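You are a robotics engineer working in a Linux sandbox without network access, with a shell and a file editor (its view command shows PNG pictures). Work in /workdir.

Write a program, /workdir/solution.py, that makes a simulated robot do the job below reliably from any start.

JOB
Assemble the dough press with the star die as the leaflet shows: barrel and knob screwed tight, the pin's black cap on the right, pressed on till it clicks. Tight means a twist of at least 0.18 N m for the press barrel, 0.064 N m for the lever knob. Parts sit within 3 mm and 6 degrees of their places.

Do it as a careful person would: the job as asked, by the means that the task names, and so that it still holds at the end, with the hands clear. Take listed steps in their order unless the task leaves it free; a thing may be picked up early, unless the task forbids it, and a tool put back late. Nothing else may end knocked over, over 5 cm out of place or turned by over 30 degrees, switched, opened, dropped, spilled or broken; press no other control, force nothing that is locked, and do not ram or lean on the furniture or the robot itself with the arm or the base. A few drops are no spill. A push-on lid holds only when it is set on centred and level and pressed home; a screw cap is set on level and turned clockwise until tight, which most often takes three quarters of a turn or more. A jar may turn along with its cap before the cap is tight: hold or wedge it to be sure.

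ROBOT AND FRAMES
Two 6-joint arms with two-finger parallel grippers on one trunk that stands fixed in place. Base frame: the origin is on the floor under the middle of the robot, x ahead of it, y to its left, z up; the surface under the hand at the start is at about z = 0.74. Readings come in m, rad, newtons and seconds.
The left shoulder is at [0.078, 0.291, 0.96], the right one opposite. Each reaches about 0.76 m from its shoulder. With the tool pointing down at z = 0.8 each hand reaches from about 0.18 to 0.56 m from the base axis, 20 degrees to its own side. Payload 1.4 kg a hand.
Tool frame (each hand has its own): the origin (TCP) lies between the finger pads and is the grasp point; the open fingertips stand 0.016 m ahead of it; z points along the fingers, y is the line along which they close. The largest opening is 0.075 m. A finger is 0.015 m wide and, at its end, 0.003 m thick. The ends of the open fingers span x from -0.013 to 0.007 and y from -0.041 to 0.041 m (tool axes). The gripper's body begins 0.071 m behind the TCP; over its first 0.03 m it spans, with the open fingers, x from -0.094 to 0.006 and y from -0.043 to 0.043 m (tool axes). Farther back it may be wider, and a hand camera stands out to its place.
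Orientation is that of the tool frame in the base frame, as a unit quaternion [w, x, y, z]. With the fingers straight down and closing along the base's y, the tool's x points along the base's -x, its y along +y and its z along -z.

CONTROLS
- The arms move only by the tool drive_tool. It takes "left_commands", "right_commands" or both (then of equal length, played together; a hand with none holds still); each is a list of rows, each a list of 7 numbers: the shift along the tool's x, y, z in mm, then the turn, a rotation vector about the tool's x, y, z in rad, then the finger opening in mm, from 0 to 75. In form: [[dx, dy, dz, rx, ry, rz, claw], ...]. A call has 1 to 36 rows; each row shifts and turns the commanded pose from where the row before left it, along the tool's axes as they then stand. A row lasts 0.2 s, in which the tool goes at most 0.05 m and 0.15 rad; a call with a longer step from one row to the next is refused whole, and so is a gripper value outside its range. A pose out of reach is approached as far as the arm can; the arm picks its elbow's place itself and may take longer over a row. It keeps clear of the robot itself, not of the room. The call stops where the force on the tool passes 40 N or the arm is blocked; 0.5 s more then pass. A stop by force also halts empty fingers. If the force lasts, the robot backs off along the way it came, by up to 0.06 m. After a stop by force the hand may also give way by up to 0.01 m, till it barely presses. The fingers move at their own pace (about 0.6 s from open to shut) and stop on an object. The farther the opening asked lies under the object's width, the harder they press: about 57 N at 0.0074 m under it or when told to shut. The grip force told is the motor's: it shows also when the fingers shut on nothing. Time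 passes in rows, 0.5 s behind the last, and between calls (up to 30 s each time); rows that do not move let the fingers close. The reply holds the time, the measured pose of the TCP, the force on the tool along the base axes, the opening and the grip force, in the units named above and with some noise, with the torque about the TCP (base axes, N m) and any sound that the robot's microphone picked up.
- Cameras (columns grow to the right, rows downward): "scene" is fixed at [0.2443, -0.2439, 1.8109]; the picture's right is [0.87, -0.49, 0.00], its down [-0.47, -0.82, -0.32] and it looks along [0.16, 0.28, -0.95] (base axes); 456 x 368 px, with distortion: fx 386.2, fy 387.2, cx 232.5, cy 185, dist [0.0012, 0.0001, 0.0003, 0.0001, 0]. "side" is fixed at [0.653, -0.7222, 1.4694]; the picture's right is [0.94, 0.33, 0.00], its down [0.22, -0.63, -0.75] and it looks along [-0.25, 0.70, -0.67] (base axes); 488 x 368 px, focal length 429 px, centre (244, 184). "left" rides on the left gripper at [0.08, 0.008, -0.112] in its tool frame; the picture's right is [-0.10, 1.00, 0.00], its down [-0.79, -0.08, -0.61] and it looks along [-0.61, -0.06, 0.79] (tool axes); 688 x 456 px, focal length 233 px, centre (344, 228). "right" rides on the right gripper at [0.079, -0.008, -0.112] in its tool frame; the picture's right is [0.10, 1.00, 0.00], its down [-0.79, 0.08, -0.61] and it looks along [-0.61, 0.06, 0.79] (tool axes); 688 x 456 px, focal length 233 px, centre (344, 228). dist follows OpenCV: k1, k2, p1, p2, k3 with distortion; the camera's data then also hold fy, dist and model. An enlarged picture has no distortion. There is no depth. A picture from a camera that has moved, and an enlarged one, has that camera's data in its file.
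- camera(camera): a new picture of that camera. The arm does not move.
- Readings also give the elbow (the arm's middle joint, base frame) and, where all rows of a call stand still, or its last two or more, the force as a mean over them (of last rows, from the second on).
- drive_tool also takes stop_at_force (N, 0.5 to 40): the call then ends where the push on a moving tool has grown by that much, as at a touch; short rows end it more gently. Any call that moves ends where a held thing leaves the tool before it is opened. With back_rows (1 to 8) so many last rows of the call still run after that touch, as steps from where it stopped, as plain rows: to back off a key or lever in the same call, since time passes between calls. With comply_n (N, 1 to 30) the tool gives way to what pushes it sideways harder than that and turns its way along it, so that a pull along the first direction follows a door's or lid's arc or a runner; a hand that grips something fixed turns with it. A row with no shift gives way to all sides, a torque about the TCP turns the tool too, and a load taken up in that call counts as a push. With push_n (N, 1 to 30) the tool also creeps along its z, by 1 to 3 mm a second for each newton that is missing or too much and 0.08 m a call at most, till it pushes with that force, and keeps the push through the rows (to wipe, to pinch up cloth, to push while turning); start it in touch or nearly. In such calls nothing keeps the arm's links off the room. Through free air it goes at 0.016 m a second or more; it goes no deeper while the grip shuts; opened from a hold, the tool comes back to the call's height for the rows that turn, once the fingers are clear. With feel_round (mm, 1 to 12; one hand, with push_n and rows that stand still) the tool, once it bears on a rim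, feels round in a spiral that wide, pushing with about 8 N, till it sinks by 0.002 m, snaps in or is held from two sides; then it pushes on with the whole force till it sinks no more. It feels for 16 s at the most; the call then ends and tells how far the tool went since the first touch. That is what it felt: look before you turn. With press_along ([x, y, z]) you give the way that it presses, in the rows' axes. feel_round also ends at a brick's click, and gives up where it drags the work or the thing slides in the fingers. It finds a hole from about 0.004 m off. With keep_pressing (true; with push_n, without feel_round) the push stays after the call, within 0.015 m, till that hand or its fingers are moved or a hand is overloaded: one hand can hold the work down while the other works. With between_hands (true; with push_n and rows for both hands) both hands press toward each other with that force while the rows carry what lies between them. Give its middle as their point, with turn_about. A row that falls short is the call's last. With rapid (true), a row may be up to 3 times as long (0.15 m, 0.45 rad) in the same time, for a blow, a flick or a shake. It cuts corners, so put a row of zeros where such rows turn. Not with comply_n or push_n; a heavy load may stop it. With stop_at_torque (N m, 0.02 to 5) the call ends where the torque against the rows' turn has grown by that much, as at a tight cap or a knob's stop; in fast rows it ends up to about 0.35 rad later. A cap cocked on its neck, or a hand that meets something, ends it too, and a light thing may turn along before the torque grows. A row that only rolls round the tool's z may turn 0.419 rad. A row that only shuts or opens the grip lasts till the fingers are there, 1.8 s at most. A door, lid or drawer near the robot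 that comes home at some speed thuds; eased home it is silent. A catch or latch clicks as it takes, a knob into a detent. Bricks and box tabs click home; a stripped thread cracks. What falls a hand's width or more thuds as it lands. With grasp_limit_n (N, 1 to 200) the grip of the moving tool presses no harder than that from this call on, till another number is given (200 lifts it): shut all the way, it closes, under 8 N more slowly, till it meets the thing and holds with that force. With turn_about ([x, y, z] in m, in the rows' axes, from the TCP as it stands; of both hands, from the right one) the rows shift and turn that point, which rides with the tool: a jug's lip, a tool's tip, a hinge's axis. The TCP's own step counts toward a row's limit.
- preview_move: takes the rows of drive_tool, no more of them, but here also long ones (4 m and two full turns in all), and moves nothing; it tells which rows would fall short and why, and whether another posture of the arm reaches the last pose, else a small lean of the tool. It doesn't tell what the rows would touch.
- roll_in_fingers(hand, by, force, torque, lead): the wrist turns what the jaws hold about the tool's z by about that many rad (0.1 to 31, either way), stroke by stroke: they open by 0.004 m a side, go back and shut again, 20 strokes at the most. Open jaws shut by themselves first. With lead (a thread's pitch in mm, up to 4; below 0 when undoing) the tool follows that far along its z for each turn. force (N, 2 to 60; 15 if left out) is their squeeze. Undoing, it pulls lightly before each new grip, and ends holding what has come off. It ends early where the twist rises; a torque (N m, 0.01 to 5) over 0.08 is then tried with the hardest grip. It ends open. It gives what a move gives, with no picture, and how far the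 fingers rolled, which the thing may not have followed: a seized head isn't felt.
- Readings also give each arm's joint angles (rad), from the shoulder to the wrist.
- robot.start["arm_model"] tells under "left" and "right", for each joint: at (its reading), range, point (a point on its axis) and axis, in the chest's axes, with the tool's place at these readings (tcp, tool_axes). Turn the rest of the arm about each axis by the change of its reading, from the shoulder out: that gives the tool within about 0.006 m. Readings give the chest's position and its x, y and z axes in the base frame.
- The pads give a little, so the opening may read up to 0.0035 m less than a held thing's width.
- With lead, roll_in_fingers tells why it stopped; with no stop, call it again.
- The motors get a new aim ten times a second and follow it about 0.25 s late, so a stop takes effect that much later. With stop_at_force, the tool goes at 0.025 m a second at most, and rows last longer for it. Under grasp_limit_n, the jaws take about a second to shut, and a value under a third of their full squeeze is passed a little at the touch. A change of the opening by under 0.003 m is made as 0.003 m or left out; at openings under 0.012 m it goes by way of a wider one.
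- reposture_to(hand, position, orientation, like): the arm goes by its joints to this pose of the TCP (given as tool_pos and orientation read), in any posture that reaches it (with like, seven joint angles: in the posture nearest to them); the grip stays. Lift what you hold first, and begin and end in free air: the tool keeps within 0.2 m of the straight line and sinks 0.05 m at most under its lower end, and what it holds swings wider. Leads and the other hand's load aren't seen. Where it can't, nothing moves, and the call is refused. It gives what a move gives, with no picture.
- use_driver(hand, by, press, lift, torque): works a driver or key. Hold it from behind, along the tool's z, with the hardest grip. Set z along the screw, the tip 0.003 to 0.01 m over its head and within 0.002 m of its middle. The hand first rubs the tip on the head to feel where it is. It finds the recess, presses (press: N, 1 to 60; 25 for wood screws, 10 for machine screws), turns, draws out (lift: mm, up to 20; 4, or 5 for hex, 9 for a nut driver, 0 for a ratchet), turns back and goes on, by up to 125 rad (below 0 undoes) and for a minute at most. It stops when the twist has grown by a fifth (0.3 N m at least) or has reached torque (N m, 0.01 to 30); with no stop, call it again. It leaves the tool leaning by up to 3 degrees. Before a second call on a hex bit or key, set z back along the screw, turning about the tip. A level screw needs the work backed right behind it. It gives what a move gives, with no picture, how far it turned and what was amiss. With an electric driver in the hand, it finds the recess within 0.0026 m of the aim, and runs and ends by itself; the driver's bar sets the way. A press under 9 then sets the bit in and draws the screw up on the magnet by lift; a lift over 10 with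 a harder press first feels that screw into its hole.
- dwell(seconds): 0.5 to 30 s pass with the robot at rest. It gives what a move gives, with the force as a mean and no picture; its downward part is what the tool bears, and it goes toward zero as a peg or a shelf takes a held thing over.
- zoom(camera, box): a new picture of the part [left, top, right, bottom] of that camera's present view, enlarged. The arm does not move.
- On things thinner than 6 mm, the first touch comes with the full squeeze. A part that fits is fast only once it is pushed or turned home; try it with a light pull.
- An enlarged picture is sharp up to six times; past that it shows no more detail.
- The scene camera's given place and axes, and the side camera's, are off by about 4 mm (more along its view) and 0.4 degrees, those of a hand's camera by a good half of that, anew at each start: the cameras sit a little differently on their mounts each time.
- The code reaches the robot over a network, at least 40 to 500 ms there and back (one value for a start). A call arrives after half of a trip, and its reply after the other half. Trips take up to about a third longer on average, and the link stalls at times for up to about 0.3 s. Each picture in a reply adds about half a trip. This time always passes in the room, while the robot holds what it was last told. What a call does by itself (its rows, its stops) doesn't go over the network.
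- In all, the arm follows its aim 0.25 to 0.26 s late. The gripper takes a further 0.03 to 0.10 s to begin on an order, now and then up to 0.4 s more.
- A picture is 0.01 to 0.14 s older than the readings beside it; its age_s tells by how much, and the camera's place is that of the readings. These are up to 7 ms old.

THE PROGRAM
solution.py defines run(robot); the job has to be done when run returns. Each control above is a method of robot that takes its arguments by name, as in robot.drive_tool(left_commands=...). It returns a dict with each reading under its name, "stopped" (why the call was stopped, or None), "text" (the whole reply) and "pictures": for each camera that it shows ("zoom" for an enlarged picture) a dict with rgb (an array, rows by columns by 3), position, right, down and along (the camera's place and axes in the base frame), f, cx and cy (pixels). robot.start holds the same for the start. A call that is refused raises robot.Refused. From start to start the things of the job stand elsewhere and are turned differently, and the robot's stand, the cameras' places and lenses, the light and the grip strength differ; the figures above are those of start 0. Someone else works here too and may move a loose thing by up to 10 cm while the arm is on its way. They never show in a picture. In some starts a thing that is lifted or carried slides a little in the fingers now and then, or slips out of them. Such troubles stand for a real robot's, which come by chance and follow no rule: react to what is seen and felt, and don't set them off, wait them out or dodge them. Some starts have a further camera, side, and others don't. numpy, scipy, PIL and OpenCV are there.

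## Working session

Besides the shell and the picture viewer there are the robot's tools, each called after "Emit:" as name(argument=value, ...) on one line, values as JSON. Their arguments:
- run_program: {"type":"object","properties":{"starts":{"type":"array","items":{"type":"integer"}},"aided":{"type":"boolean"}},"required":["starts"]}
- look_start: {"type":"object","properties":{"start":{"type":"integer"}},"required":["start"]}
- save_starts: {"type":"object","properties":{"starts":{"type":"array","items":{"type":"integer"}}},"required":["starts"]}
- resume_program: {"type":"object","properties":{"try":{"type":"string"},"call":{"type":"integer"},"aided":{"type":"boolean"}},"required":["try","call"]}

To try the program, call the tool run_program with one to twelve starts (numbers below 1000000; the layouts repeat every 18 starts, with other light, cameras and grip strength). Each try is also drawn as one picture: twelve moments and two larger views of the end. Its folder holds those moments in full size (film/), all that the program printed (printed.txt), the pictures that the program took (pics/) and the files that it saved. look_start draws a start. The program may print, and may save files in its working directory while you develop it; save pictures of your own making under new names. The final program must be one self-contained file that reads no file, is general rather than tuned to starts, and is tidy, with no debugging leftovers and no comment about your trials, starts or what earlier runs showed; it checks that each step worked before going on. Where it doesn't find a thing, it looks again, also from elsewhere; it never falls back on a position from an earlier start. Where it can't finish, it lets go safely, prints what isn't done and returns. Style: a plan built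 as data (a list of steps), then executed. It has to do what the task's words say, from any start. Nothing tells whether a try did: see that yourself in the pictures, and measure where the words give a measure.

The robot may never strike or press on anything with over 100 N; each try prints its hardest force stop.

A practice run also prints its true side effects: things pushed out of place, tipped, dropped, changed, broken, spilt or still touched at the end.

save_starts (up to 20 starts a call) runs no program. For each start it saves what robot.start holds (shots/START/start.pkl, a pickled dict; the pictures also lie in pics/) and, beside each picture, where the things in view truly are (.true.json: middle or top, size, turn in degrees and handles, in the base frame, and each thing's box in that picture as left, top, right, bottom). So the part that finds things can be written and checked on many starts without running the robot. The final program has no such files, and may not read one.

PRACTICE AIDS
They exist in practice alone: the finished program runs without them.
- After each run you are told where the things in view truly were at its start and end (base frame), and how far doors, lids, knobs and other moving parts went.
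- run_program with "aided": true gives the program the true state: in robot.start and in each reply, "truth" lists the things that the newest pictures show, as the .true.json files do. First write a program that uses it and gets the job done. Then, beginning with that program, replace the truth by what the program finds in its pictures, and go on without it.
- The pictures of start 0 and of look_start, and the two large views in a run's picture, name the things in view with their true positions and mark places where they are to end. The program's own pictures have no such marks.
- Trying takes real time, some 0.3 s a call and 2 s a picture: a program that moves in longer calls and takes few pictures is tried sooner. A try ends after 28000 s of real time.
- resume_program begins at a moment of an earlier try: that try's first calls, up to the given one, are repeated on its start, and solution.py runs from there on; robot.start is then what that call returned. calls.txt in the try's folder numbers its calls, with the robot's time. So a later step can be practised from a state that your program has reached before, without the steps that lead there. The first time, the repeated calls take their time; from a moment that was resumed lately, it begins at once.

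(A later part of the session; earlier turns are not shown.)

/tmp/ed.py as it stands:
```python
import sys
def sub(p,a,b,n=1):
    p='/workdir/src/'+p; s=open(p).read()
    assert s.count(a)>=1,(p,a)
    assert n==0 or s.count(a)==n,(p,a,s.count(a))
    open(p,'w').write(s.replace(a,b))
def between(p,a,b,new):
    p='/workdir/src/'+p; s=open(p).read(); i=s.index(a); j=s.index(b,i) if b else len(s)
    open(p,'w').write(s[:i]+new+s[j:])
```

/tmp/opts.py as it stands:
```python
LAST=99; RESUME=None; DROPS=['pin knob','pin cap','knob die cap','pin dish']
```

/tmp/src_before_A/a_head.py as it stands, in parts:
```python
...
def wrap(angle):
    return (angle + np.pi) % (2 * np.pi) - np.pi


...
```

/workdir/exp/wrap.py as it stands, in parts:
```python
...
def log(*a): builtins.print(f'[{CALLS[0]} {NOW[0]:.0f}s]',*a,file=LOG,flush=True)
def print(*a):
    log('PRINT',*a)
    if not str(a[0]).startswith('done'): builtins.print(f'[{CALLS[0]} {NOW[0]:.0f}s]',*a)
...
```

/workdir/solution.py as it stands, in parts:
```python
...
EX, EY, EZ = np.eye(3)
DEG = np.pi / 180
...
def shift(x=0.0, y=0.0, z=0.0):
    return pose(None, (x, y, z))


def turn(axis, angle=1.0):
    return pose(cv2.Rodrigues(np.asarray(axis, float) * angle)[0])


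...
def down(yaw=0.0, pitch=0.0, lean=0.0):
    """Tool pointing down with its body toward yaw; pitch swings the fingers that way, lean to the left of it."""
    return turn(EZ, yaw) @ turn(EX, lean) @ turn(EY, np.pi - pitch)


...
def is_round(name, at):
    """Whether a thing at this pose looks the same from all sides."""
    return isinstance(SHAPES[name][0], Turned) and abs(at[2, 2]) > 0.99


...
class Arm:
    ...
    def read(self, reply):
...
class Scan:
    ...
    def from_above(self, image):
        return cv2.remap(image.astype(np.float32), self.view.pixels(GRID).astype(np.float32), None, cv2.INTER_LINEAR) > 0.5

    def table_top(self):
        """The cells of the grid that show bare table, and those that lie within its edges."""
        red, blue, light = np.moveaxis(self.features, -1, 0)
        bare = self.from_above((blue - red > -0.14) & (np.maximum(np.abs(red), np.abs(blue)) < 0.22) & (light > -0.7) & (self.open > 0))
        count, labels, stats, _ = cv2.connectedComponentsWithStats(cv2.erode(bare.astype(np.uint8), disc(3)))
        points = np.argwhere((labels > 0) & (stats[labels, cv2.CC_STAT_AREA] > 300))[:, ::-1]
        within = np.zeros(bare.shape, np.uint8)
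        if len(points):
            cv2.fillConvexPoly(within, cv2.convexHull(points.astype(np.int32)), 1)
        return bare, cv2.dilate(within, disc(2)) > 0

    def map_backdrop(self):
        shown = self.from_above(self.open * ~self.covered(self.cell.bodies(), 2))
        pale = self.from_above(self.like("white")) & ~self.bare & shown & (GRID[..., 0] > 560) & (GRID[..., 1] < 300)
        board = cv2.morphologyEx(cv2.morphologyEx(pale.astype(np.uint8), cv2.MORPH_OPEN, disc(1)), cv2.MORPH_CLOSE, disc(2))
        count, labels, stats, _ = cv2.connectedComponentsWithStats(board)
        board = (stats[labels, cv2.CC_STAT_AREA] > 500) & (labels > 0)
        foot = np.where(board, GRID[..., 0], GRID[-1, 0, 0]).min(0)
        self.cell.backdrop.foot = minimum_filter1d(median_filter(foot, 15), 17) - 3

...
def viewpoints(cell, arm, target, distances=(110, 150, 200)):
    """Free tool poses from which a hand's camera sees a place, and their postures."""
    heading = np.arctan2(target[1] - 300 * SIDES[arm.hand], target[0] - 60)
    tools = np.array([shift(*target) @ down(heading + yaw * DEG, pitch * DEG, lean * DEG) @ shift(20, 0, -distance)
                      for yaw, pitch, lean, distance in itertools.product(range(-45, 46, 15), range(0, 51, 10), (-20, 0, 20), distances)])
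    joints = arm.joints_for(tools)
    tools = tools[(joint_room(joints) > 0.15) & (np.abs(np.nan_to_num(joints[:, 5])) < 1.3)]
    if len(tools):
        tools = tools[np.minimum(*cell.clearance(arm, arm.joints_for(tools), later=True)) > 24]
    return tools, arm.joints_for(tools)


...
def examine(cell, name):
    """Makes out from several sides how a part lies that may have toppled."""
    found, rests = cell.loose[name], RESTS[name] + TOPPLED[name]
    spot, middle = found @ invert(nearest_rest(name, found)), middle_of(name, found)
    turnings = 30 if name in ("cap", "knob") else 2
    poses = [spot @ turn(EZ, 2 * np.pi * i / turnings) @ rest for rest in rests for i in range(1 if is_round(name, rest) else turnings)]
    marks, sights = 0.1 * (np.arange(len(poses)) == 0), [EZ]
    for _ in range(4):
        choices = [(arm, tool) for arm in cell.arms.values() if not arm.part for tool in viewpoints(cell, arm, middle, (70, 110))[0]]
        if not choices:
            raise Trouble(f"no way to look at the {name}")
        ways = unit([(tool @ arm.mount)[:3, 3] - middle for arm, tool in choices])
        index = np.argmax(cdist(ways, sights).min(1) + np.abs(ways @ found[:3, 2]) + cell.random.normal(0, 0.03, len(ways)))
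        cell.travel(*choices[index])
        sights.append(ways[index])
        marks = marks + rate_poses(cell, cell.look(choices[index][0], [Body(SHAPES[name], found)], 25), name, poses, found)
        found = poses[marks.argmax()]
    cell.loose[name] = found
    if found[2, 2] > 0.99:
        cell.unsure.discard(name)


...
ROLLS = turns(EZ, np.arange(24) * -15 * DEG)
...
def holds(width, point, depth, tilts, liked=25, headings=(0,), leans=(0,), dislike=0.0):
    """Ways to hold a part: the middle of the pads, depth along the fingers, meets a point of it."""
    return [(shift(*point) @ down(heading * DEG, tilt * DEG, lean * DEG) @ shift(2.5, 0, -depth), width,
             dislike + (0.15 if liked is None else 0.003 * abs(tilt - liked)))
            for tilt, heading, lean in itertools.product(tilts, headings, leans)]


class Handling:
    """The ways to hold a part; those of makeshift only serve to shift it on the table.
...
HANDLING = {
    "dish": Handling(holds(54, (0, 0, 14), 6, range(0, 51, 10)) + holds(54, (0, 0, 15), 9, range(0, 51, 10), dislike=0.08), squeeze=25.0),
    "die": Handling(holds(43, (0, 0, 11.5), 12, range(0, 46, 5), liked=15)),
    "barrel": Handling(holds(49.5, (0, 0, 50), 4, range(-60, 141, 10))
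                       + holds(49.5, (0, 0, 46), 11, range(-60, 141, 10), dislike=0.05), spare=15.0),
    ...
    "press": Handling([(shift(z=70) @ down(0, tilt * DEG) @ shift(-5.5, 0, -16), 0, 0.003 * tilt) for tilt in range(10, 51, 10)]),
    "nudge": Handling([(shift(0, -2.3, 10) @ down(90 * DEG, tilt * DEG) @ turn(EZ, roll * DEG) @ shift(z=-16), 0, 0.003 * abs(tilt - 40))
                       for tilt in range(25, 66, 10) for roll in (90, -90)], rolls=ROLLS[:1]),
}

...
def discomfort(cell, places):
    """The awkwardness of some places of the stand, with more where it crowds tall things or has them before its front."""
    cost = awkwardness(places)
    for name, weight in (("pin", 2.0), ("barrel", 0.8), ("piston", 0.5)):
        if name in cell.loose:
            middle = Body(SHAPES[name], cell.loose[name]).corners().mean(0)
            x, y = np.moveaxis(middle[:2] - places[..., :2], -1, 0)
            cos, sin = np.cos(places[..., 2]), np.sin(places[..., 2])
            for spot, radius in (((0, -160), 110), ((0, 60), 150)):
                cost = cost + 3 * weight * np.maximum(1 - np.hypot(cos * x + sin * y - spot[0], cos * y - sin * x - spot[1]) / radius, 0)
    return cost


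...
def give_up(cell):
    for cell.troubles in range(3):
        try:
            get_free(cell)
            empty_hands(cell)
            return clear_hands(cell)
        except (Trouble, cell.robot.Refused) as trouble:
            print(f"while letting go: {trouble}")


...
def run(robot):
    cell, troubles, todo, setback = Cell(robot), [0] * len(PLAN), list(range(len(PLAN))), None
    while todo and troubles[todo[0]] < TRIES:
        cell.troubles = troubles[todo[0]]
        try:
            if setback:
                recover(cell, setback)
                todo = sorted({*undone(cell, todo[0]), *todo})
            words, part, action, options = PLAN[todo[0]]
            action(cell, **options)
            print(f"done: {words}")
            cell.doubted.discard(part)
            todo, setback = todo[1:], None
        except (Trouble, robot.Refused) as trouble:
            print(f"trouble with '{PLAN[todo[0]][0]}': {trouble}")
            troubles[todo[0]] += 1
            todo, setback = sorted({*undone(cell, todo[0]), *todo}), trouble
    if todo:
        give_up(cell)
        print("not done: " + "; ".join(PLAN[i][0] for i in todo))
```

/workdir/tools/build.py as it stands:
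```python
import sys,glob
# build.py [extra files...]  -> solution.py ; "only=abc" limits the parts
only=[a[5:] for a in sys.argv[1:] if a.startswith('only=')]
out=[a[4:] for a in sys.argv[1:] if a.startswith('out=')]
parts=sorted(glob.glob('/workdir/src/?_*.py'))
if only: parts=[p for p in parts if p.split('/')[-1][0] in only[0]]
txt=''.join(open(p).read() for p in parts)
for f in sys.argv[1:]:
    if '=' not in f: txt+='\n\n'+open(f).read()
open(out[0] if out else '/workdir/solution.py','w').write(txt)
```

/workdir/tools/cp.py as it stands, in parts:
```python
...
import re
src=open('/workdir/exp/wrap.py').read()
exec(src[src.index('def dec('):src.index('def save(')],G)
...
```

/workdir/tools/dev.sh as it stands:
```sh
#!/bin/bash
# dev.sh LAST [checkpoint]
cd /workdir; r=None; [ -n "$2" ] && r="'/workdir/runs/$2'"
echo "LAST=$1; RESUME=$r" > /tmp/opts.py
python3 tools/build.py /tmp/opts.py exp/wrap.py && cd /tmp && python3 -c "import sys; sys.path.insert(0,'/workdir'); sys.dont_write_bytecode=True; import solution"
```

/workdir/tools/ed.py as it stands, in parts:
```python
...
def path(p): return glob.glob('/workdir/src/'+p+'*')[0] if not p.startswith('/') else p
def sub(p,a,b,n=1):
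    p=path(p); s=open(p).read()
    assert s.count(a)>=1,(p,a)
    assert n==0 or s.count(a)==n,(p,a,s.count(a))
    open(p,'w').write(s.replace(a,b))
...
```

```bash
cd /workdir; cat exp/wrap.py; cat tools/lg.sh; sed -n 255,275p src/h_survey.py; awk 'length>135 {print FILENAME": "FNR": "length}' src/*.py; python3 -m pyflakes solution.py 2>&1 | head
```

```text
import pickle, time, os, sys, traceback, builtins
from PIL import Image
np.set_printoptions(precision=2,suppress=True,linewidth=200)
LOG=open('log.txt','w')
NOW=[0.0]; CALLS=[0]; TRUTH={}; NPIC=[0]; CPU0=time.process_time()
def log(*a): builtins.print(f'[{CALLS[0]} {NOW[0]:.0f}s]',*a,file=LOG,flush=True)
def print(*a):
    log('PRINT',*a)
    if not str(a[0]).startswith('done'): builtins.print(f'[{CALLS[0]} {NOW[0]:.0f}s]',*a)
def v6(v): return (np.array(v)*[1,1,1,1/DEG,1/DEG,1/DEG]).round(1)
NAMES={'stand':'press stand','dish':'catch dish','die':'star die','barrel':'press barrel','piston':'press piston','lever':'press lever','block':'pin block','cap':'pin cap','knob':'lever knob','pin':'pivot pin','noodle die':'noodle die'}
class Spy:
    def __init__(s,r):
        s.r=r; s.start=r.start; s.Refused=r.Refused; s.take(r.start)
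    def take(s,rep):
        if 'time_s' in rep: NOW[0]=rep['time_s']
        for t in rep.get('truth') or []:
            old=TRUTH.get(t['name']); TRUTH[t['name']]=t
            if old and 'centre' in t:
                d=1000*np.linalg.norm(np.subtract(t['centre'],old['centre'])); held=[NAMES.get(a.part) for a in CELL[0].arms.values()] if CELL else []
                if d>4 and t['name'] not in held: log('  TRUE-MOVE',t['name'],f'{d:.0f} mm to',(1000*np.array(t['centre'])).round(),'tilt',t.get('tilt'))
    def __getattr__(s,n):
        f=getattr(s.r,n)
        def call(**k):
            CALLS[0]+=1; rep=f(**k); s.take(rep)
            if rep.get('stopped'): log('STOP',n,rep['stopped'][:140])
            for line in rep.get('text','').split('\n'):
                if n not in('camera','zoom') and not line.startswith(('left','right','time','chest','truth','stopped in','stops so far')) and line.strip(): log('  text:',line[:200])
            if n=='drive_tool':
                builtins.print(CALLS[0],{x:y for x,y in k.items() if 'commands' not in x},*[f"{h} n{len(k[h+'_commands'])} claw {k[h+'_commands'][-1][6]:.0f} pos {1000*np.array(rep[h+'_tool_pos'])} F {np.array(rep[h+'_force'])} T {np.array(rep[h+'_torque'])} gap {1000*rep[h+'_finger_gap']:.1f} grip {rep[h+'_grasp_force']}" for h in SIDES if h+'_commands' in k],file=MOVES,flush=True)
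            return rep
        return call
MOVES=open('moves.txt','w'); CELL=[]
def draw(view,body,others):
    im=view.rgb.clip(0,255).astype(np.uint8)
    o=Outline(view,body,list(others),4,4.0)
    if len(o.points):
        g,m=o.nearest(np.zeros(len(o.points)),1.5)
        for p,mm,w in zip(o.pixels,m,o.worth):
            cv2.circle(im,tuple(np.rint(p*16).astype(int)),14,((0,255,0) if w==1 else (0,255,255)) if mm>0.25 else (255,0,255),-1,cv2.LINE_AA,4)
    return im
os.makedirs('fits',exist_ok=True); NFIT=[0]
def shape_name(shapes):
    for n,sh in SHAPES.items():
        if sh is shapes: return n
        if len(shapes)==1 and shapes[0] is sh[-1]: return n+'-'
        if len(shapes)==1 and shapes[0] is sh[0]: return n+'+'
    return ('hand',float(shapes[-2].corners[:,1].min()*2))
_fit=Fit.__init__
def fit_init(s,views,body,modes,others=(),*a,**k):
    _fit(s,views,body,modes,others,*a,**k)
    name=shape_name(body.shapes); NFIT[0]+=1; tag=f'{NFIT[0]:04d}_{name}'.replace(' ','_')
    log('     fit',tag,'ok ' if s.good else 'BAD',f'sup {s.support:.2f} cov {s.cover:.2f} n {s.count} f {views[0].f[0]:.0f}','moved',v6(step_between(body.at,s.at)),'sd',v6(np.sqrt(np.diag(s.remaining))),sys._getframe(1).f_code.co_name)
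    v=views[0]
    pickle.dump(dict(call=getattr(v,'call',None),at=v.at,f=v.f,centre=v.centre,table=v.table,name=name,guess=body.at,modes=modes,result=s.at,others=[(shape_name(o.shapes),o.at) for o in others]),open(f'fits/{tag}.pkl','wb'))
Fit.__init__=fit_init
_picture=Cell.picture
def picture(s,*a,**k):
    v=_picture(s,*a,**k); v.call=CALLS[0]; return v
Cell.picture=picture; BASE=[0]
def brief(x):
    if isinstance(x,Arm): return x.hand
    if isinstance(x,(str,int,bool)) or x is None: return str(x)
    if isinstance(x,(float,np.floating)): return f'{x:.2f}'
    if isinstance(x,np.ndarray): return str(v6(np.r_[x[:3,3],rotvec(x)])) if x.shape==(4,4) else str(x.round(1)) if x.size<7 else '..'
    if isinstance(x,tuple): return '('+', '.join(map(brief,x))+')'
    if isinstance(x,Haul): return f'<{x.name} {x.arm.hand} hold {x.hold} mark {x.mark:.2f} rest {None if x.rest is None else (x.rest.at[:3,3].round(),round(np.degrees(np.arccos(x.rest.at[2,2]))))}>'
    return '' if isinstance(x,Cell) else '..'
DEPTH=[0]
def trace(name,args=True):
    f=globals()[name]
    def g(*a,**k):
        DEPTH[0]+=1
        try: r=f(*a,**k)
        finally: DEPTH[0]-=1
        extra=''
        if name in('slide','wiggle'): extra='off '+str(carry(invert(a[2])@a[1].tool,a[1].tip).round(1))
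        if name=='stroke': extra=f'T {a[1].torque} angle {r[0]/DEG:.0f}'
        log(' '*DEPTH[0],name,*[brief(x) for x in a if not(isinstance(x,np.ndarray) and x.shape==(4,4))],'->',brief(r),extra); return r
    globals()[name]=g
for _n in TRACED if 'TRACED' in globals() else 'plan_haul pick put_down carry_stand start_cap squeeze survey enter bottom slide wiggle inspect nudge hold_post advance_pin touch_pin stroke_plan stroke see_threaded look_from make_room examine'.split():
    if _n in globals(): trace(_n)
_ca=Cell.check_arrival
def ca(s,arm,goal,*a):
    d=arm.aim-arm.joints; off=np.linalg.norm((tool_at(arm.hand,goal)-tool_at(arm.hand,arm.joints))[:3,3])
    builtins.print('ARR',CALLS[0],sys._getframe(2).f_code.co_name,f'{off:.1f}',file=MOVES)
    if np.abs(d).max()>0.04 or off>11: log('  LAG',arm.hand,f'off {off:.0f}',(1000*d).round(),(1000*arm.lag.state.T).round().tolist(),sys._getframe(2).f_code.co_name)
    return _ca(s,arm,goal,*a)
Cell.check_arrival=ca
_tr=Trouble.__init__
def tr_init(s,*a):
    _tr(s,*a); log('TROUBLE',a[0],'<'.join(f.name for f in traceback.extract_stack()[-2::-1] if f.name not in('g','step','run','planned') and f.name[0] not in '_<'))
    if CELL: save(CELL[0],-1,'tp')
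Trouble.__init__=tr_init
def enc(x):
    if isinstance(x,Spy): return ('spy',)
    if isinstance(x,Calibration) and enc.cal: return ('cal',)
    if isinstance(x,list) and x and any(x is s for s in SHAPES.values()): return ('shapes',shape_name(x))
    if type(x).__name__ in globals() and type(x).__module__==Cell.__module__:
        if isinstance(x,Calibration): enc.cal=True
        return ('obj',type(x).__name__,{k:enc(v) for k,v in vars(x).items()})
    if isinstance(x,dict): return ('dict',{k:enc(v) for k,v in x.items()})
    if isinstance(x,list): return ('list',[enc(v) for v in x])
    return ('raw',x)
def dec(t,spy):
    if t[0]=='spy': return spy
    if t[0]=='cal': return dec.cal
    if t[0]=='shapes': return SHAPES[t[1]]
    if t[0]=='dict': return {k:dec(v,spy) for k,v in t[1].items()}
    if t[0]=='list': return [dec(v,spy) for v in t[1]]
    if t[0]=='raw': return t[1]
    c=globals()[t[1]]; o=c.__new__(c)
    if t[1]=='Calibration': dec.cal=o
    o.__dict__.update({k:dec(v,spy) for k,v in t[2].items()}); return o
def save(cell,i,tag='cp'):
    enc.cal=False
    pickle.dump(dict(cell=enc(cell),calls=CALLS[0],step=i,truth=TRUTH),open(f'{tag}_{CALLS[0]}.pkl','wb'))
def true_report(cell):
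    s=TRUTH.get('press stand')
    if not s: return
    S=on_table(*1000*np.array(s['centre'][:2]),s['yaw']*DEG)
    log('  true stand',placing(S)*[1,1,1/DEG],'believed',placing(cell.stand)*[1,1,1/DEG],*[f"{n} {carry(invert(S),1000*np.array(TRUTH[NAMES[n]]['centre'])).round(1)}" for n in list(cell.mounted)[-2:] if NAMES[n] in TRUTH])
_run=run
def run(robot):
    spy=Spy(robot); skip=set(); _Cell=Cell.__init__
    if RESUME:
        d=pickle.load(open(RESUME,'rb')); spy.start=pickle.load(open(os.path.dirname(RESUME)+'/start.pkl','rb')); CALLS[0]=d['calls']; TRUTH.update(d['truth']); skip=set(range(d['step']))
    pickle.dump(spy.start,open('start.pkl','wb'))
    def init(s,r):
        _Cell(s,r); CELL.append(s)
        if RESUME: s.__dict__.update(dec(d['cell'],spy).__dict__)
    Cell.__init__=init
    for i,entry in enumerate(PLAN):
        def step(cell,i=i,action=entry[2],**o):
            if i in skip or i>LAST and i<len(PLAN)-1: return skip.discard(i)
            log('STEP',i,PLAN[i][0],f'cpu {time.process_time()-CPU0:.0f}'); save(cell,i)
            action(cell,**o); true_report(cell)
        PLAN[i]=(*entry[:2],step,*entry[3:])
    try: _run(spy)
    except Exception:
        log(traceback.format_exc()); builtins.print(traceback.format_exc()[-900:])
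    builtins.print('end',CALLS[0],f'{NOW[0]:.0f}s cpu {time.process_time()-CPU0:.0f}')
#!/bin/bash
# lg.sh run from to [f]   log between calls; with f also good fits
awk -v a=$2 -v b=$3 '{n=substr($1,2)+0; if(n>=a&&n<=b) print}' /workdir/runs/$1/log.txt | if [ -z "$4" ]; then grep -v -E "fit [0-9]+_[a-z_-]+ ok|locate$"; else grep -v "locate$" | sed -E 's/ sd \[[^]]*\]//'; fi | grep -v "PRINT done" | sed -E 's/ +/ /g; s/\[ /[/g; s/ \]/]/g; s/ -> None//' | cut -c1-190
    return (np.clip((np.percentile(outer, 30) - inner.mean()) / 0.2, 0, 2) - 0.7) * min(2 * facing, 1)


def stud_evidence(view, at, others):
    """Positive if a view shows the stud of a lever at this pose, negative if it should but does not."""
    bar, stud = (Body([shape], at) for shape in SHAPES["lever"])
    fit = Fit([view], stud, freedom(0.7, 0), others + [bar], search=False)
    return (2 * fit.support - 0.8) * min(fit.count / 15, 1)


def rate_poses(cell, view, name, poses, likeliest):
    """Marks for the poses that a loose part may have; the view's own offset is found with the likeliest."""
    body, others = Body(SHAPES[name], likeliest), cell.hiding([name])
    offset = shift(*middle_of(name, Fit([view], body, on_its_support(body, 6.0, 2.0), others).at) - middle_of(name, likeliest))
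    bodies = [Body(SHAPES[name], offset @ at) for at in poses]
    fits = [Fit([view], body, on_its_support(body, 3.0, 4.0), others, search=False) for body in bodies]
    return np.array([fit.support + 0.3 * sum(hole_evidence(view, fit.at @ hole, others) for hole in HOLES[name])
                     + 0.3 * (name == "lever" and stud_evidence(view, fit.at, others)) for fit in fits])


def examine(cell, name):
src/h_survey.py: 67: 136
src/h_survey.py: 200: 138
src/h_survey.py: 280: 136
src/i_grips.py: 31: 138
src/i_grips.py: 58: 137
src/k_stand.py: 57: 137
python3.13: No module named pyflakes
```

```bash
cd /workdir; cat > /tmp/e1.py <<'EOF'
import sys
sys.path.insert(0,'/workdir/tools'); from ed import *
sub('m_plan','''        except (Trouble, robot.Refused) as trouble:
            print(f"trouble with''','''        except Exception as trouble:  # Be it a Trouble, a refused call or a fault in the reckoning, the step is tried anew.
            print(f"trouble with''')
sub('m_plan','''        except (Trouble, cell.robot.Refused) as trouble:
            print(f"while letting go''','''        except Exception as trouble:
            print(f"while letting go''')
sub('h_survey','''        bare = self.from_above((blue - red > -0.14) & (np.maximum(np.abs(red), np.abs(blue)) < 0.22) & (light > -0.7) & (self.open > 0))
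        count, labels, stats, _ = cv2.connectedComponentsWithStats(cv2.erode''','''        neutral = (blue - red > -0.14) & (np.maximum(np.abs(red), np.abs(blue)) < 0.22)
        bare = self.from_above(neutral & (light > -0.7) & (self.open > 0))
        _, labels, stats, _ = cv2.connectedComponentsWithStats(cv2.erode''')
sub('h_survey','''        count, labels, stats, _ = cv2.connectedComponentsWithStats(board)''','''        _, labels, stats, _ = cv2.connectedComponentsWithStats(board)''')
sub('h_survey','''    tools = np.array([shift(*target) @ down(heading + yaw * DEG, pitch * DEG, lean * DEG) @ shift(20, 0, -distance)
                      for yaw, pitch, lean, distance in itertools.product(range(-45, 46, 15), range(0, 51, 10), (-20, 0, 20), distances)])
''','''    choices = itertools.product(range(-45, 46, 15), range(0, 51, 10), (-20, 0, 20), distances)
    tools = np.array([shift(*target) @ down(heading + yaw * DEG, pitch * DEG, lean * DEG) @ shift(20, 0, -distance)
                      for yaw, pitch, lean, distance in choices])
''')
sub('h_survey','''    poses = [spot @ turn(EZ, 2 * np.pi * i / turnings) @ rest for rest in rests for i in range(1 if is_round(name, rest) else turnings)]
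''','''    poses = [spot @ turn(EZ, 2 * np.pi * i / turnings) @ rest
             for rest in rests for i in range(1 if is_round(name, rest) else turnings)]
''')
sub('i_grips','''    "dish": Handling(holds(54, (0, 0, 14), 6, range(0, 51, 10)) + holds(54, (0, 0, 15), 9, range(0, 51, 10), dislike=0.08), squeeze=25.0),
''','''    "dish": Handling(holds(54, (0, 0, 14), 6, range(0, 51, 10))
                     + holds(54, (0, 0, 15), 9, range(0, 51, 10), dislike=0.08), squeeze=25.0),
''')
sub('i_grips','''    "nudge": Handling([(shift(0, -2.3, 10) @ down(90 * DEG, tilt * DEG) @ turn(EZ, roll * DEG) @ shift(z=-16), 0, 0.003 * abs(tilt - 40))
                       for tilt in range(25, 66, 10) for roll in (90, -90)], rolls=ROLLS[:1]),
''','''    "nudge": Handling([(shift(0, -2.3, 10) @ down(90 * DEG, tilt * DEG) @ turn(EZ, roll * DEG) @ shift(z=-16), 0,
                        0.003 * abs(tilt - 40)) for tilt in range(25, 66, 10) for roll in (90, -90)], rolls=ROLLS[:1]),
''')
sub('k_stand','''                cost = cost + 3 * weight * np.maximum(1 - np.hypot(cos * x + sin * y - spot[0], cos * y - sin * x - spot[1]) / radius, 0)
''','''                distance = np.hypot(cos * x + sin * y - spot[0], cos * y - sin * x - spot[1])
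                cost = cost + 3 * weight * np.maximum(1 - distance / radius, 0)
''')
EOF
python3 /tmp/e1.py; python3 tools/build.py
cat > /tmp/unused.py <<'EOF'
import ast,re
src=open('/workdir/solution.py').read(); t=ast.parse(src)
loads=[n.id for n in ast.walk(t) if isinstance(n,ast.Name) and isinstance(n.ctx,ast.Load)]+[n.attr for n in ast.walk(t) if isinstance(n,ast.Attribute) and isinstance(n.ctx,ast.Load)]
for n in ast.walk(t):
    if isinstance(n,(ast.FunctionDef,ast.ClassDef)) and n.name not in loads and not n.name.startswith('__'): print('unused def',n.name)
    if isinstance(n,ast.Attribute) and isinstance(n.ctx,ast.Store) and n.attr not in loads: print('unused attr',n.attr,n.lineno)
    if isinstance(n,(ast.Import,ast.ImportFrom)):
        for a in n.names:
            if (a.asname or a.name) not in loads: print('unused import',a.name)
for n in t.body:
    if isinstance(n,ast.Assign):
        for m in ast.walk(n):
            if isinstance(m,ast.Name) and isinstance(m.ctx,ast.Store) and m.id not in loads: print('unused global',m.id)
for f in ast.walk(t):
    if isinstance(f,ast.FunctionDef):
        l={n.id for n in ast.walk(f) if isinstance(n,ast.Name) and isinstance(n.ctx,ast.Load)}
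        s={n.id for n in ast.walk(f) if isinstance(n,ast.Name) and isinstance(n.ctx,ast.Store)}|{a.arg for a in f.args.args}
        u=s-l-{'_','self'}
        if u: print(f.name,f.lineno,u)
EOF
python3 /tmp/unused.py; awk 'length>135' solution.py; cat tools/ed.py
```

```text
unused def run
edges 212 {'eye', 'step'}
import sys,glob
def path(p): return glob.glob('/workdir/src/'+p+'*')[0] if not p.startswith('/') else p
def sub(p,a,b,n=1):
    p=path(p); s=open(p).read()
    assert s.count(a)>=1,(p,a)
    assert n==0 or s.count(a)==n,(p,a,s.count(a))
    open(p,'w').write(s.replace(a,b))
def between(p,a,b,new):
    p=path(p); s=open(p).read(); i=s.index(a); j=s.index(b,i) if b else len(s)
    open(p,'w').write(s[:i]+new+s[j:])
```

```bash
cd /workdir; python3 - <<'EOF'
import sys
sys.path.insert(0,'/workdir/tools'); from ed import *
sub('/workdir/exp/wrap.py','''    log('PRINT',*a)
''','''    log('PRINT',*a)
    if sys.exc_info()[0] and not issubclass(sys.exc_info()[0],Trouble): log(traceback.format_exc()); builtins.print(traceback.format_exc()[-700:])
''')
EOF
tools/dev.sh 99; df -h /workdir | tail -1; du -sh runs
```

```text
/dev/vda        252G  7.2G   74G   9% /
5.7G	runs
```

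Emit:
run_program(starts=[60,63,67,57], aided=false)

```text
start 60: the program ran to its end; ended at 1280 s after 813 calls; force stops 0; side effects: none; picture: runs/044_start60/film.png
truly, at the start (base frame, m): press stand middle [0.607, 0.071, 0.837], turned -8.0 degrees; catch dish middle [0.379, 0.309, 0.751], turned -139.0 degrees; star die middle [0.426, 0.034, 0.747], turned -83.0 degrees; press piston middle [0.455, -0.086, 0.777], turned -39.0 degrees; press lever middle [0.533, 0.272, 0.756], turned -60.0 degrees; pivot pin middle [0.443, 0.152, 0.78], turned 107.0 degrees; press barrel middle [0.587, -0.157, 0.766], turned -179.0 degrees; pin cap middle [0.444, -0.229, 0.749], turned 132.0 degrees; lever knob middle [0.454, -0.175, 0.757], turned 73.0 degrees; noodle die middle [0.378, -0.2, 0.747], turned 90.0 degrees; pin block middle [0.443, 0.152, 0.762], turned -73.0 degrees; door lever middle [0.138, 0.472, 1.021], turned to -0.0 degrees (shut 0.0, open 40.0); salt dough tub middle [0.408, -0.43, 0.771], turned -78.0 degrees; play colour box middle [0.533, -0.425, 0.765], turned -97.0 degrees
truly, at the end (base frame, m): press stand middle [0.482, 0.022, 0.837], turned -105.0 degrees; catch dish middle [0.476, 0.023, 0.771], turned 177.0 degrees; star die middle [0.474, 0.024, 0.825], turned -83.0 degrees; press piston middle [0.475, 0.025, 0.87], turned -43.0 degrees; press lever middle [0.487, 0.021, 0.924], turned -104.0 degrees; pivot pin middle [0.557, 0.004, 0.919], turned 165.0 degrees; press barrel middle [0.475, 0.024, 0.85], turned -124.0 degrees; pin cap middle [0.549, -0.028, 0.919], turned -15.0 degrees; lever knob middle [0.419, 0.038, 0.947], turned 148.0 degrees; salt dough tub middle [0.408, -0.43, 0.771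], turned -78.0 degrees; noodle die middle [0.378, -0.2, 0.747], turned 90.0 degrees; pin block middle [0.442, 0.152, 0.762], turned -73.0 degrees; door middle [-0.15, 0.472, 0.999], turned to 0.0 degrees (shut 0.0, open 100.0); play colour box middle [0.533, -0.425, 0.765], turned -97.0 degrees; brown carton left bottom flap middle [0.373, -0.615, 0.748], turned to 0.0 degrees (shut 90.0, open 0.0); brown carton front bottom flap middle [0.369, -0.645, 0.742], turned to 0.0 degrees (shut 90.0, open 0.0)
truly, parts that move: door lever turns from 0 (shut) to 40 (open) degrees: -0 at the start, -0 to -0 on the way, -0 at the end; door turns from 0 (shut) to 100 (open) degrees: 0 at the start, 0 to 0 on the way, 0 at the end; brown carton left bottom flap turns from 90 (shut) to 0 (open) degrees: 0 at the start, 0 to 0 on the way, 0 at the end; brown carton front bottom flap turns from 90 (shut) to 0 (open) degrees: 0 at the start, 0 to 0 on the way, 0 at the end; brown carton left wall turns from 90 (shut) to 0 (open) degrees: 2 at the start, 2 to 2 on the way, 2 at the end; brown carton left top flap turns from 90 (shut) to 0 (open) degrees: 0 at the start, 0 to 0 on the way, 0 at the end
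[116 183s] trouble with 'slide the dish under the shelf': the left arm was stopped: stopped in row 5 (left hand): the held thing left the tool; the commanded pose is now the measured one
[433 683s] trouble with 'push the pin in from the left': the left arm was stopped: stopped in row 10 (left hand): the held thing left the tool; the commanded pose is now the measured one
end 813 1280s cpu 75

start 63: the program ran to its end; ended at 1140 s after 709 calls; force stops 0; side effects: none; picture: runs/044_start63/film.png
truly, at the start (base frame, m): press stand middle [0.517, 0.052, 0.837], turned -82.0 degrees; catch dish middle [0.347, 0.351, 0.751], turned 46.0 degrees; star die middle [0.396, -0.153, 0.747], turned 57.0 degrees; press piston middle [0.284, 0.005, 0.777], turned 74.0 degrees; press lever middle [0.451, 0.186, 0.756], turned -78.0 degrees; pivot pin middle [0.321, 0.077, 0.78], turned 75.0 degrees; press barrel middle [0.559, -0.122, 0.766], turned 112.0 degrees; pin cap middle [0.421, -0.255, 0.749], turned 124.0 degrees; lever knob middle [0.475, -0.099, 0.757], turned 34.0 degrees; pin block middle [0.321, 0.077, 0.762], turned -105.0 degrees; salt dough tub middle [0.358, -0.38, 0.771], turned -78.0 degrees; brown carton left bottom flap middle [0.323, -0.565, 0.748], turned to 0.0 degrees (shut 90.0, open 0.0); brown carton front bottom flap middle [0.319, -0.595, 0.742], turned to 0.0 degrees (shut 90.0, open 0.0); brown carton left wall middle [0.403, -0.565, 0.748], turned to 2.0 degrees (shut 90.0, open 0.0); brown carton middle [0.403, -0.595, 0.742], turned -90.0 degrees; play colour box middle [0.483, -0.375, 0.765], turned -97.0 degrees
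truly, at the end (base frame, m): press stand middle [0.521, 0.114, 0.837], turned -111.0 degrees; catch dish middle [0.516, 0.117, 0.771], turned 17.0 degrees; star die middle [0.514, 0.117, 0.825], turned 63.0 degrees; press piston middle [0.514, 0.118, 0.87], turned 107.0 degrees; press lever middle [0.526, 0.112, 0.924], turned -111.0 degrees; pivot pin middle [0.594, 0.087, 0.919], turned 159.0 degrees; press barrel middle [0.514, 0.117, 0.85], turned -118.0 degrees; pin cap middle [0.582, 0.057, 0.919], turned 159.0 degrees; lever knob middle [0.461, 0.137, 0.947], turned 2.0 degrees; door lever middle [0.088, 0.522, 1.021], turned to -0.0 degrees (shut 0.0, open 40.0); salt dough tub middle [0.358, -0.38, 0.771], turned -78.0 degrees; noodle die middle [0.328, -0.15, 0.747], turned 90.0 degrees; play colour box middle [0.483, -0.375, 0.765], turned -97.0 degrees; brown carton left bottom flap middle [0.323, -0.565, 0.748], turned to 0.0 degrees (shut 90.0, open 0.0); pin block middle [0.321, 0.077, 0.762], turned -105.0 degrees; brown carton front bottom flap middle [0.319, -0.595, 0.742], turned to 0.0 degrees (shut 90.0, open 0.0)
truly, parts that move: brown carton left bottom flap turns from 90 (shut) to 0 (open) degrees: 0 at the start, 0 to 0 on the way, 0 at the end; brown carton front bottom flap turns from 90 (shut) to 0 (open) degrees: 0 at the start, 0 to 0 on the way, 0 at the end; brown carton left wall turns from 90 (shut) to 0 (open) degrees: 2 at the start, 2 to 2 on the way, 2 at the end; brown carton left top flap turns from 90 (shut) to 0 (open) degrees: 0 at the start, 0 to 0 on the way, 0 at the end; door lever turns from 0 (shut) to 40 (open) degrees: -0 at the start, -0 to -0 on the way, -0 at the end
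end 709 1140s cpu 56

start 67: the program ran to its end; ended at 1306 s after 659 calls; force stops 0; side effects: none; picture: runs/044_start67/film.png
truly, at the start (base frame, m): 
truly, at the end (base frame, m): press stand middle [0.481, -0.043, 0.837], turned -102.0 degrees; catch dish middle [0.475, -0.043, 0.771], turned 78.0 degrees; star die middle [0.473, -0.041, 0.825], turned 139.0 degrees; press piston middle [0.474, -0.041, 0.87], turned -30.0 degrees; press lever middle [0.486, -0.043, 0.924], turned -103.0 degrees; pivot pin middle [0.557, -0.057, 0.919], turned 168.0 degrees; press barrel middle [0.474, -0.041, 0.85], turned -124.0 degrees; pin cap middle [0.55, -0.089, 0.919], turned -13.0 degrees; lever knob middle [0.417, -0.027, 0.947], turned 155.0 degrees; door lever middle [0.139, 0.472, 1.021], turned to -0.0 degrees (shut 0.0, open 40.0); salt dough tub middle [0.408, -0.43, 0.771], turned -78.0 degrees; noodle die middle [0.378, -0.2, 0.747], turned 90.0 degrees; pin block middle [0.405, 0.093, 0.762], turned -126.0 degrees; door middle [-0.15, 0.472, 0.999], turned to 0.0 degrees (shut 0.0, open 100.0); play colour box middle [0.533, -0.425, 0.765], turned -97.0 degrees; brown carton left bottom flap middle [0.373, -0.615, 0.748], turned to 0.0 degrees (shut 90.0, open 0.0)
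truly, parts that move: brown carton left bottom flap turns from 90 (shut) to 0 (open) degrees: 0 at the start, 0 to 0 on the way, 0 at the end; brown carton front bottom flap turns from 90 (shut) to 0 (open) degrees: 0 at the start, 0 to 0 on the way, 0 at the end; brown carton left wall turns from 90 (shut) to 0 (open) degrees: 2 at the start, 2 to 2 on the way, 2 at the end; brown carton left top flap turns from 90 (shut) to 0 (open) degrees: 0 at the start, 0 to 0 on the way, 0 at the end; door lever turns from 0 (shut) to 40 (open) degrees: -0 at the start, -0 to -0 on the way, -0 at the end; door turns from 0 (shut) to 100 (open) degrees: 0 at the start, 0 to 0 on the way, 0 at the end
end 659 1306s cpu 57

start 57: the program ran to its end; ended at 1173 s after 757 calls; force stops 0; side effects: none; picture: runs/044_start57/film.png
truly, at the start (base frame, m): press stand middle [0.518, 0.049, 0.837], turned 86.0 degrees; catch dish middle [0.299, 0.258, 0.751], turned -52.0 degrees; star die middle [0.318, 0.065, 0.747], turned 30.0 degrees; press piston middle [0.567, -0.22, 0.777], turned -67.0 degrees; press lever middle [0.495, 0.332, 0.756], turned 63.0 degrees; pivot pin middle [0.374, 0.16, 0.78], turned 116.0 degrees; press barrel middle [0.509, -0.117, 0.766], turned 118.0 degrees; pin cap middle [0.389, -0.137, 0.749], turned 30.0 degrees; lever knob middle [0.369, -0.064, 0.757], turned -17.0 degrees; salt dough tub middle [0.358, -0.38, 0.771], turned -78.0 degrees; pin block middle [0.374, 0.16, 0.762], turned -64.0 degrees; brown carton left bottom flap middle [0.323, -0.565, 0.748], turned to 0.0 degrees (shut 90.0, open 0.0); brown carton front bottom flap middle [0.319, -0.595, 0.742], turned to 0.0 degrees (shut 90.0, open 0.0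); brown carton left wall middle [0.403, -0.565, 0.748], turned to 2.0 degrees (shut 90.0, open 0.0); play colour box middle [0.483, -0.375, 0.765], turned -97.0 degrees; brown carton middle [0.403, -0.595, 0.742], turned -90.0 degrees
truly, at the end (base frame, m): press stand middle [0.489, 0.027, 0.837], turned -100.0 degrees; catch dish middle [0.483, 0.028, 0.771], turned 2.0 degrees; star die middle [0.482, 0.028, 0.825], turned 65.0 degrees; press piston middle [0.481, 0.029, 0.87], turned -49.0 degrees; press lever middle [0.494, 0.026, 0.924], turned -100.0 degrees; pivot pin middle [0.565, 0.015, 0.919], turned 170.0 degrees; press barrel middle [0.481, 0.028, 0.85], turned -28.0 degrees; pin cap middle [0.56, -0.017, 0.919], turned -10.0 degrees; lever knob middle [0.426, 0.039, 0.947], turned 48.0 degrees; door lever middle [0.089, 0.522, 1.021], turned to -0.0 degrees (shut 0.0, open 40.0); salt dough tub middle [0.358, -0.38, 0.771], turned -78.0 degrees; noodle die middle [0.328, -0.15, 0.747], turned 90.0 degrees; pin block middle [0.375, 0.16, 0.762], turned -64.0 degrees; play colour box middle [0.483, -0.375, 0.765], turned -97.0 degrees; brown carton left bottom flap middle [0.323, -0.565, 0.748], turned to 0.0 degrees (shut 90.0, open 0.0); brown carton front bottom flap middle [0.319, -0.595, 0.742], turned to 0.0 degrees (shut 90.0, open 0.0)
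truly, parts that move: brown carton left bottom flap turns from 90 (shut) to 0 (open) degrees: 0 at the start, 0 to 0 on the way, 0 at the end; brown carton front bottom flap turns from 90 (shut) to 0 (open) degrees: 0 at the start, 0 to 0 on the way, 0 at the end; brown carton left wall turns from 90 (shut) to 0 (open) degrees: 2 at the start, 2 to 2 on the way, 2 at the end; door lever turns from 0 (shut) to 40 (open) degrees: -0 at the start, -0 to -0 on the way, -0 at the end; brown carton left top flap turns from 90 (shut) to 0 (open) degrees: 0 at the start, 0 to 0 on the way, 0 at the end
[165 257s] trouble with 'set the barrel on the neck': the right arm was stopped: stopped in row 10 (right hand): the held thing left the tool; the commanded pose is now the measured one
end 757 1172s cpu 71
```

```bash
cd /workdir; ls runs/044_start60 | grep -v -E "cp_|tp_"; cat > tools/endchk.py <<'EOF'
import sys,numpy as np
W={'dish':(0,-7,31),'die':(0,-7.8,85.5),'piston':(0,-7.8,130),'lever':(0,5.8,184),'pin':(-1,77.8,179.5),'barrel':(0,-7.8,109.5),'cap':(29.5,77.8,179.5),'knob':(0,-64,207)}
for line in sys.stdin:
    w=line.split()
    if not w: continue
    v=list(map(float,w[1:])); x,y,a=v[:3]; a=np.radians(a); c,s=np.cos(a),np.sin(a); out=[]
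    for (n,t),p in zip(W.items(),np.reshape(v[3:],(-1,3))):
        dx,dy=p[0]-x,p[1]-y; q=np.array([c*dx+s*dy,c*dy-s*dx,p[2]-740]); out.append(f'{n} {np.linalg.norm(q-t):.1f}')
    print(w[0],*out,sep=' | ')
EOF
python3 tools/endchk.py <<'EOF'
60 482 22 -105  476 23 771  474 24 825  475 25 870  487 21 924  557 4 919  475 24 850  549 -28 919  419 38 947
63 521 114 -111  516 117 771 514 117 825 514 118 870 526 112 924 594 87 919 514 117 850 582 57 919 461 137 947
67 481 -43 -102 475 -43 771 473 -41 825 474 -41 870 486 -43 924 557 -57 919 474 -41 850 550 -89 919 417 -27 947
57 489 27 -100 483 28 771 482 28 825 481 29 870 494 26 924 565 15 919 481 28 850 560 -17 919 426 39 947
EOF
for s in 60 63 67 57; do echo == $s; grep -E "TROUBLE|heard" runs/044_start$s/log.txt | cut -c1-170; grep -E " stroke (left|right)" runs/044_start$s/log.txt | grep True | cut -c1-170; done
```

```text
calls.txt
film
film.png
fits
log.txt
moves.txt
pics
printed.txt
solution.py
start.pkl
60 | dish 1.1 | die 0.7 | piston 1.1 | lever 0.8 | pin 1.3 | barrel 0.7 | cap 1.5 | knob 1.3
63 | dish 1.6 | die 0.6 | piston 1.2 | lever 0.4 | pin 0.5 | barrel 0.6 | cap 2.0 | knob 0.3
67 | dish 1.7 | die 0.7 | piston 0.7 | lever 1.4 | pin 1.3 | barrel 0.9 | cap 1.5 | knob 3.0
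57 | dish 0.9 | die 0.9 | piston 0.7 | lever 0.7 | pin 1.1 | barrel 0.7 | cap 1.6 | knob 0.9
== 60
[116 183s] TROUBLE the left arm was stopped: stopped in row 5 (left hand): the held thing left the tool; the commanded pose is now the measured one move<pick<fetch<slide_
[217 346s] TROUBLE the barrel is not where it was see_loose<put_down<fetch<drop_in
[433 683s] TROUBLE the left arm was stopped: stopped in row 10 (left hand): the held thing left the tool; the commanded pose is now the measured one move<pick<fetch<inser
[545 831s]   text: heard: snap
== 63
[436 668s]   text: heard: snap
== 67
[441 832s]   text: heard: snap
== 57
[165 257s] TROUBLE the right arm was stopped: stopped in row 10 (right hand): the held thing left the tool; the commanded pose is now the measured one move<go<travel<appr
[530 782s]   text: heard: snap
```

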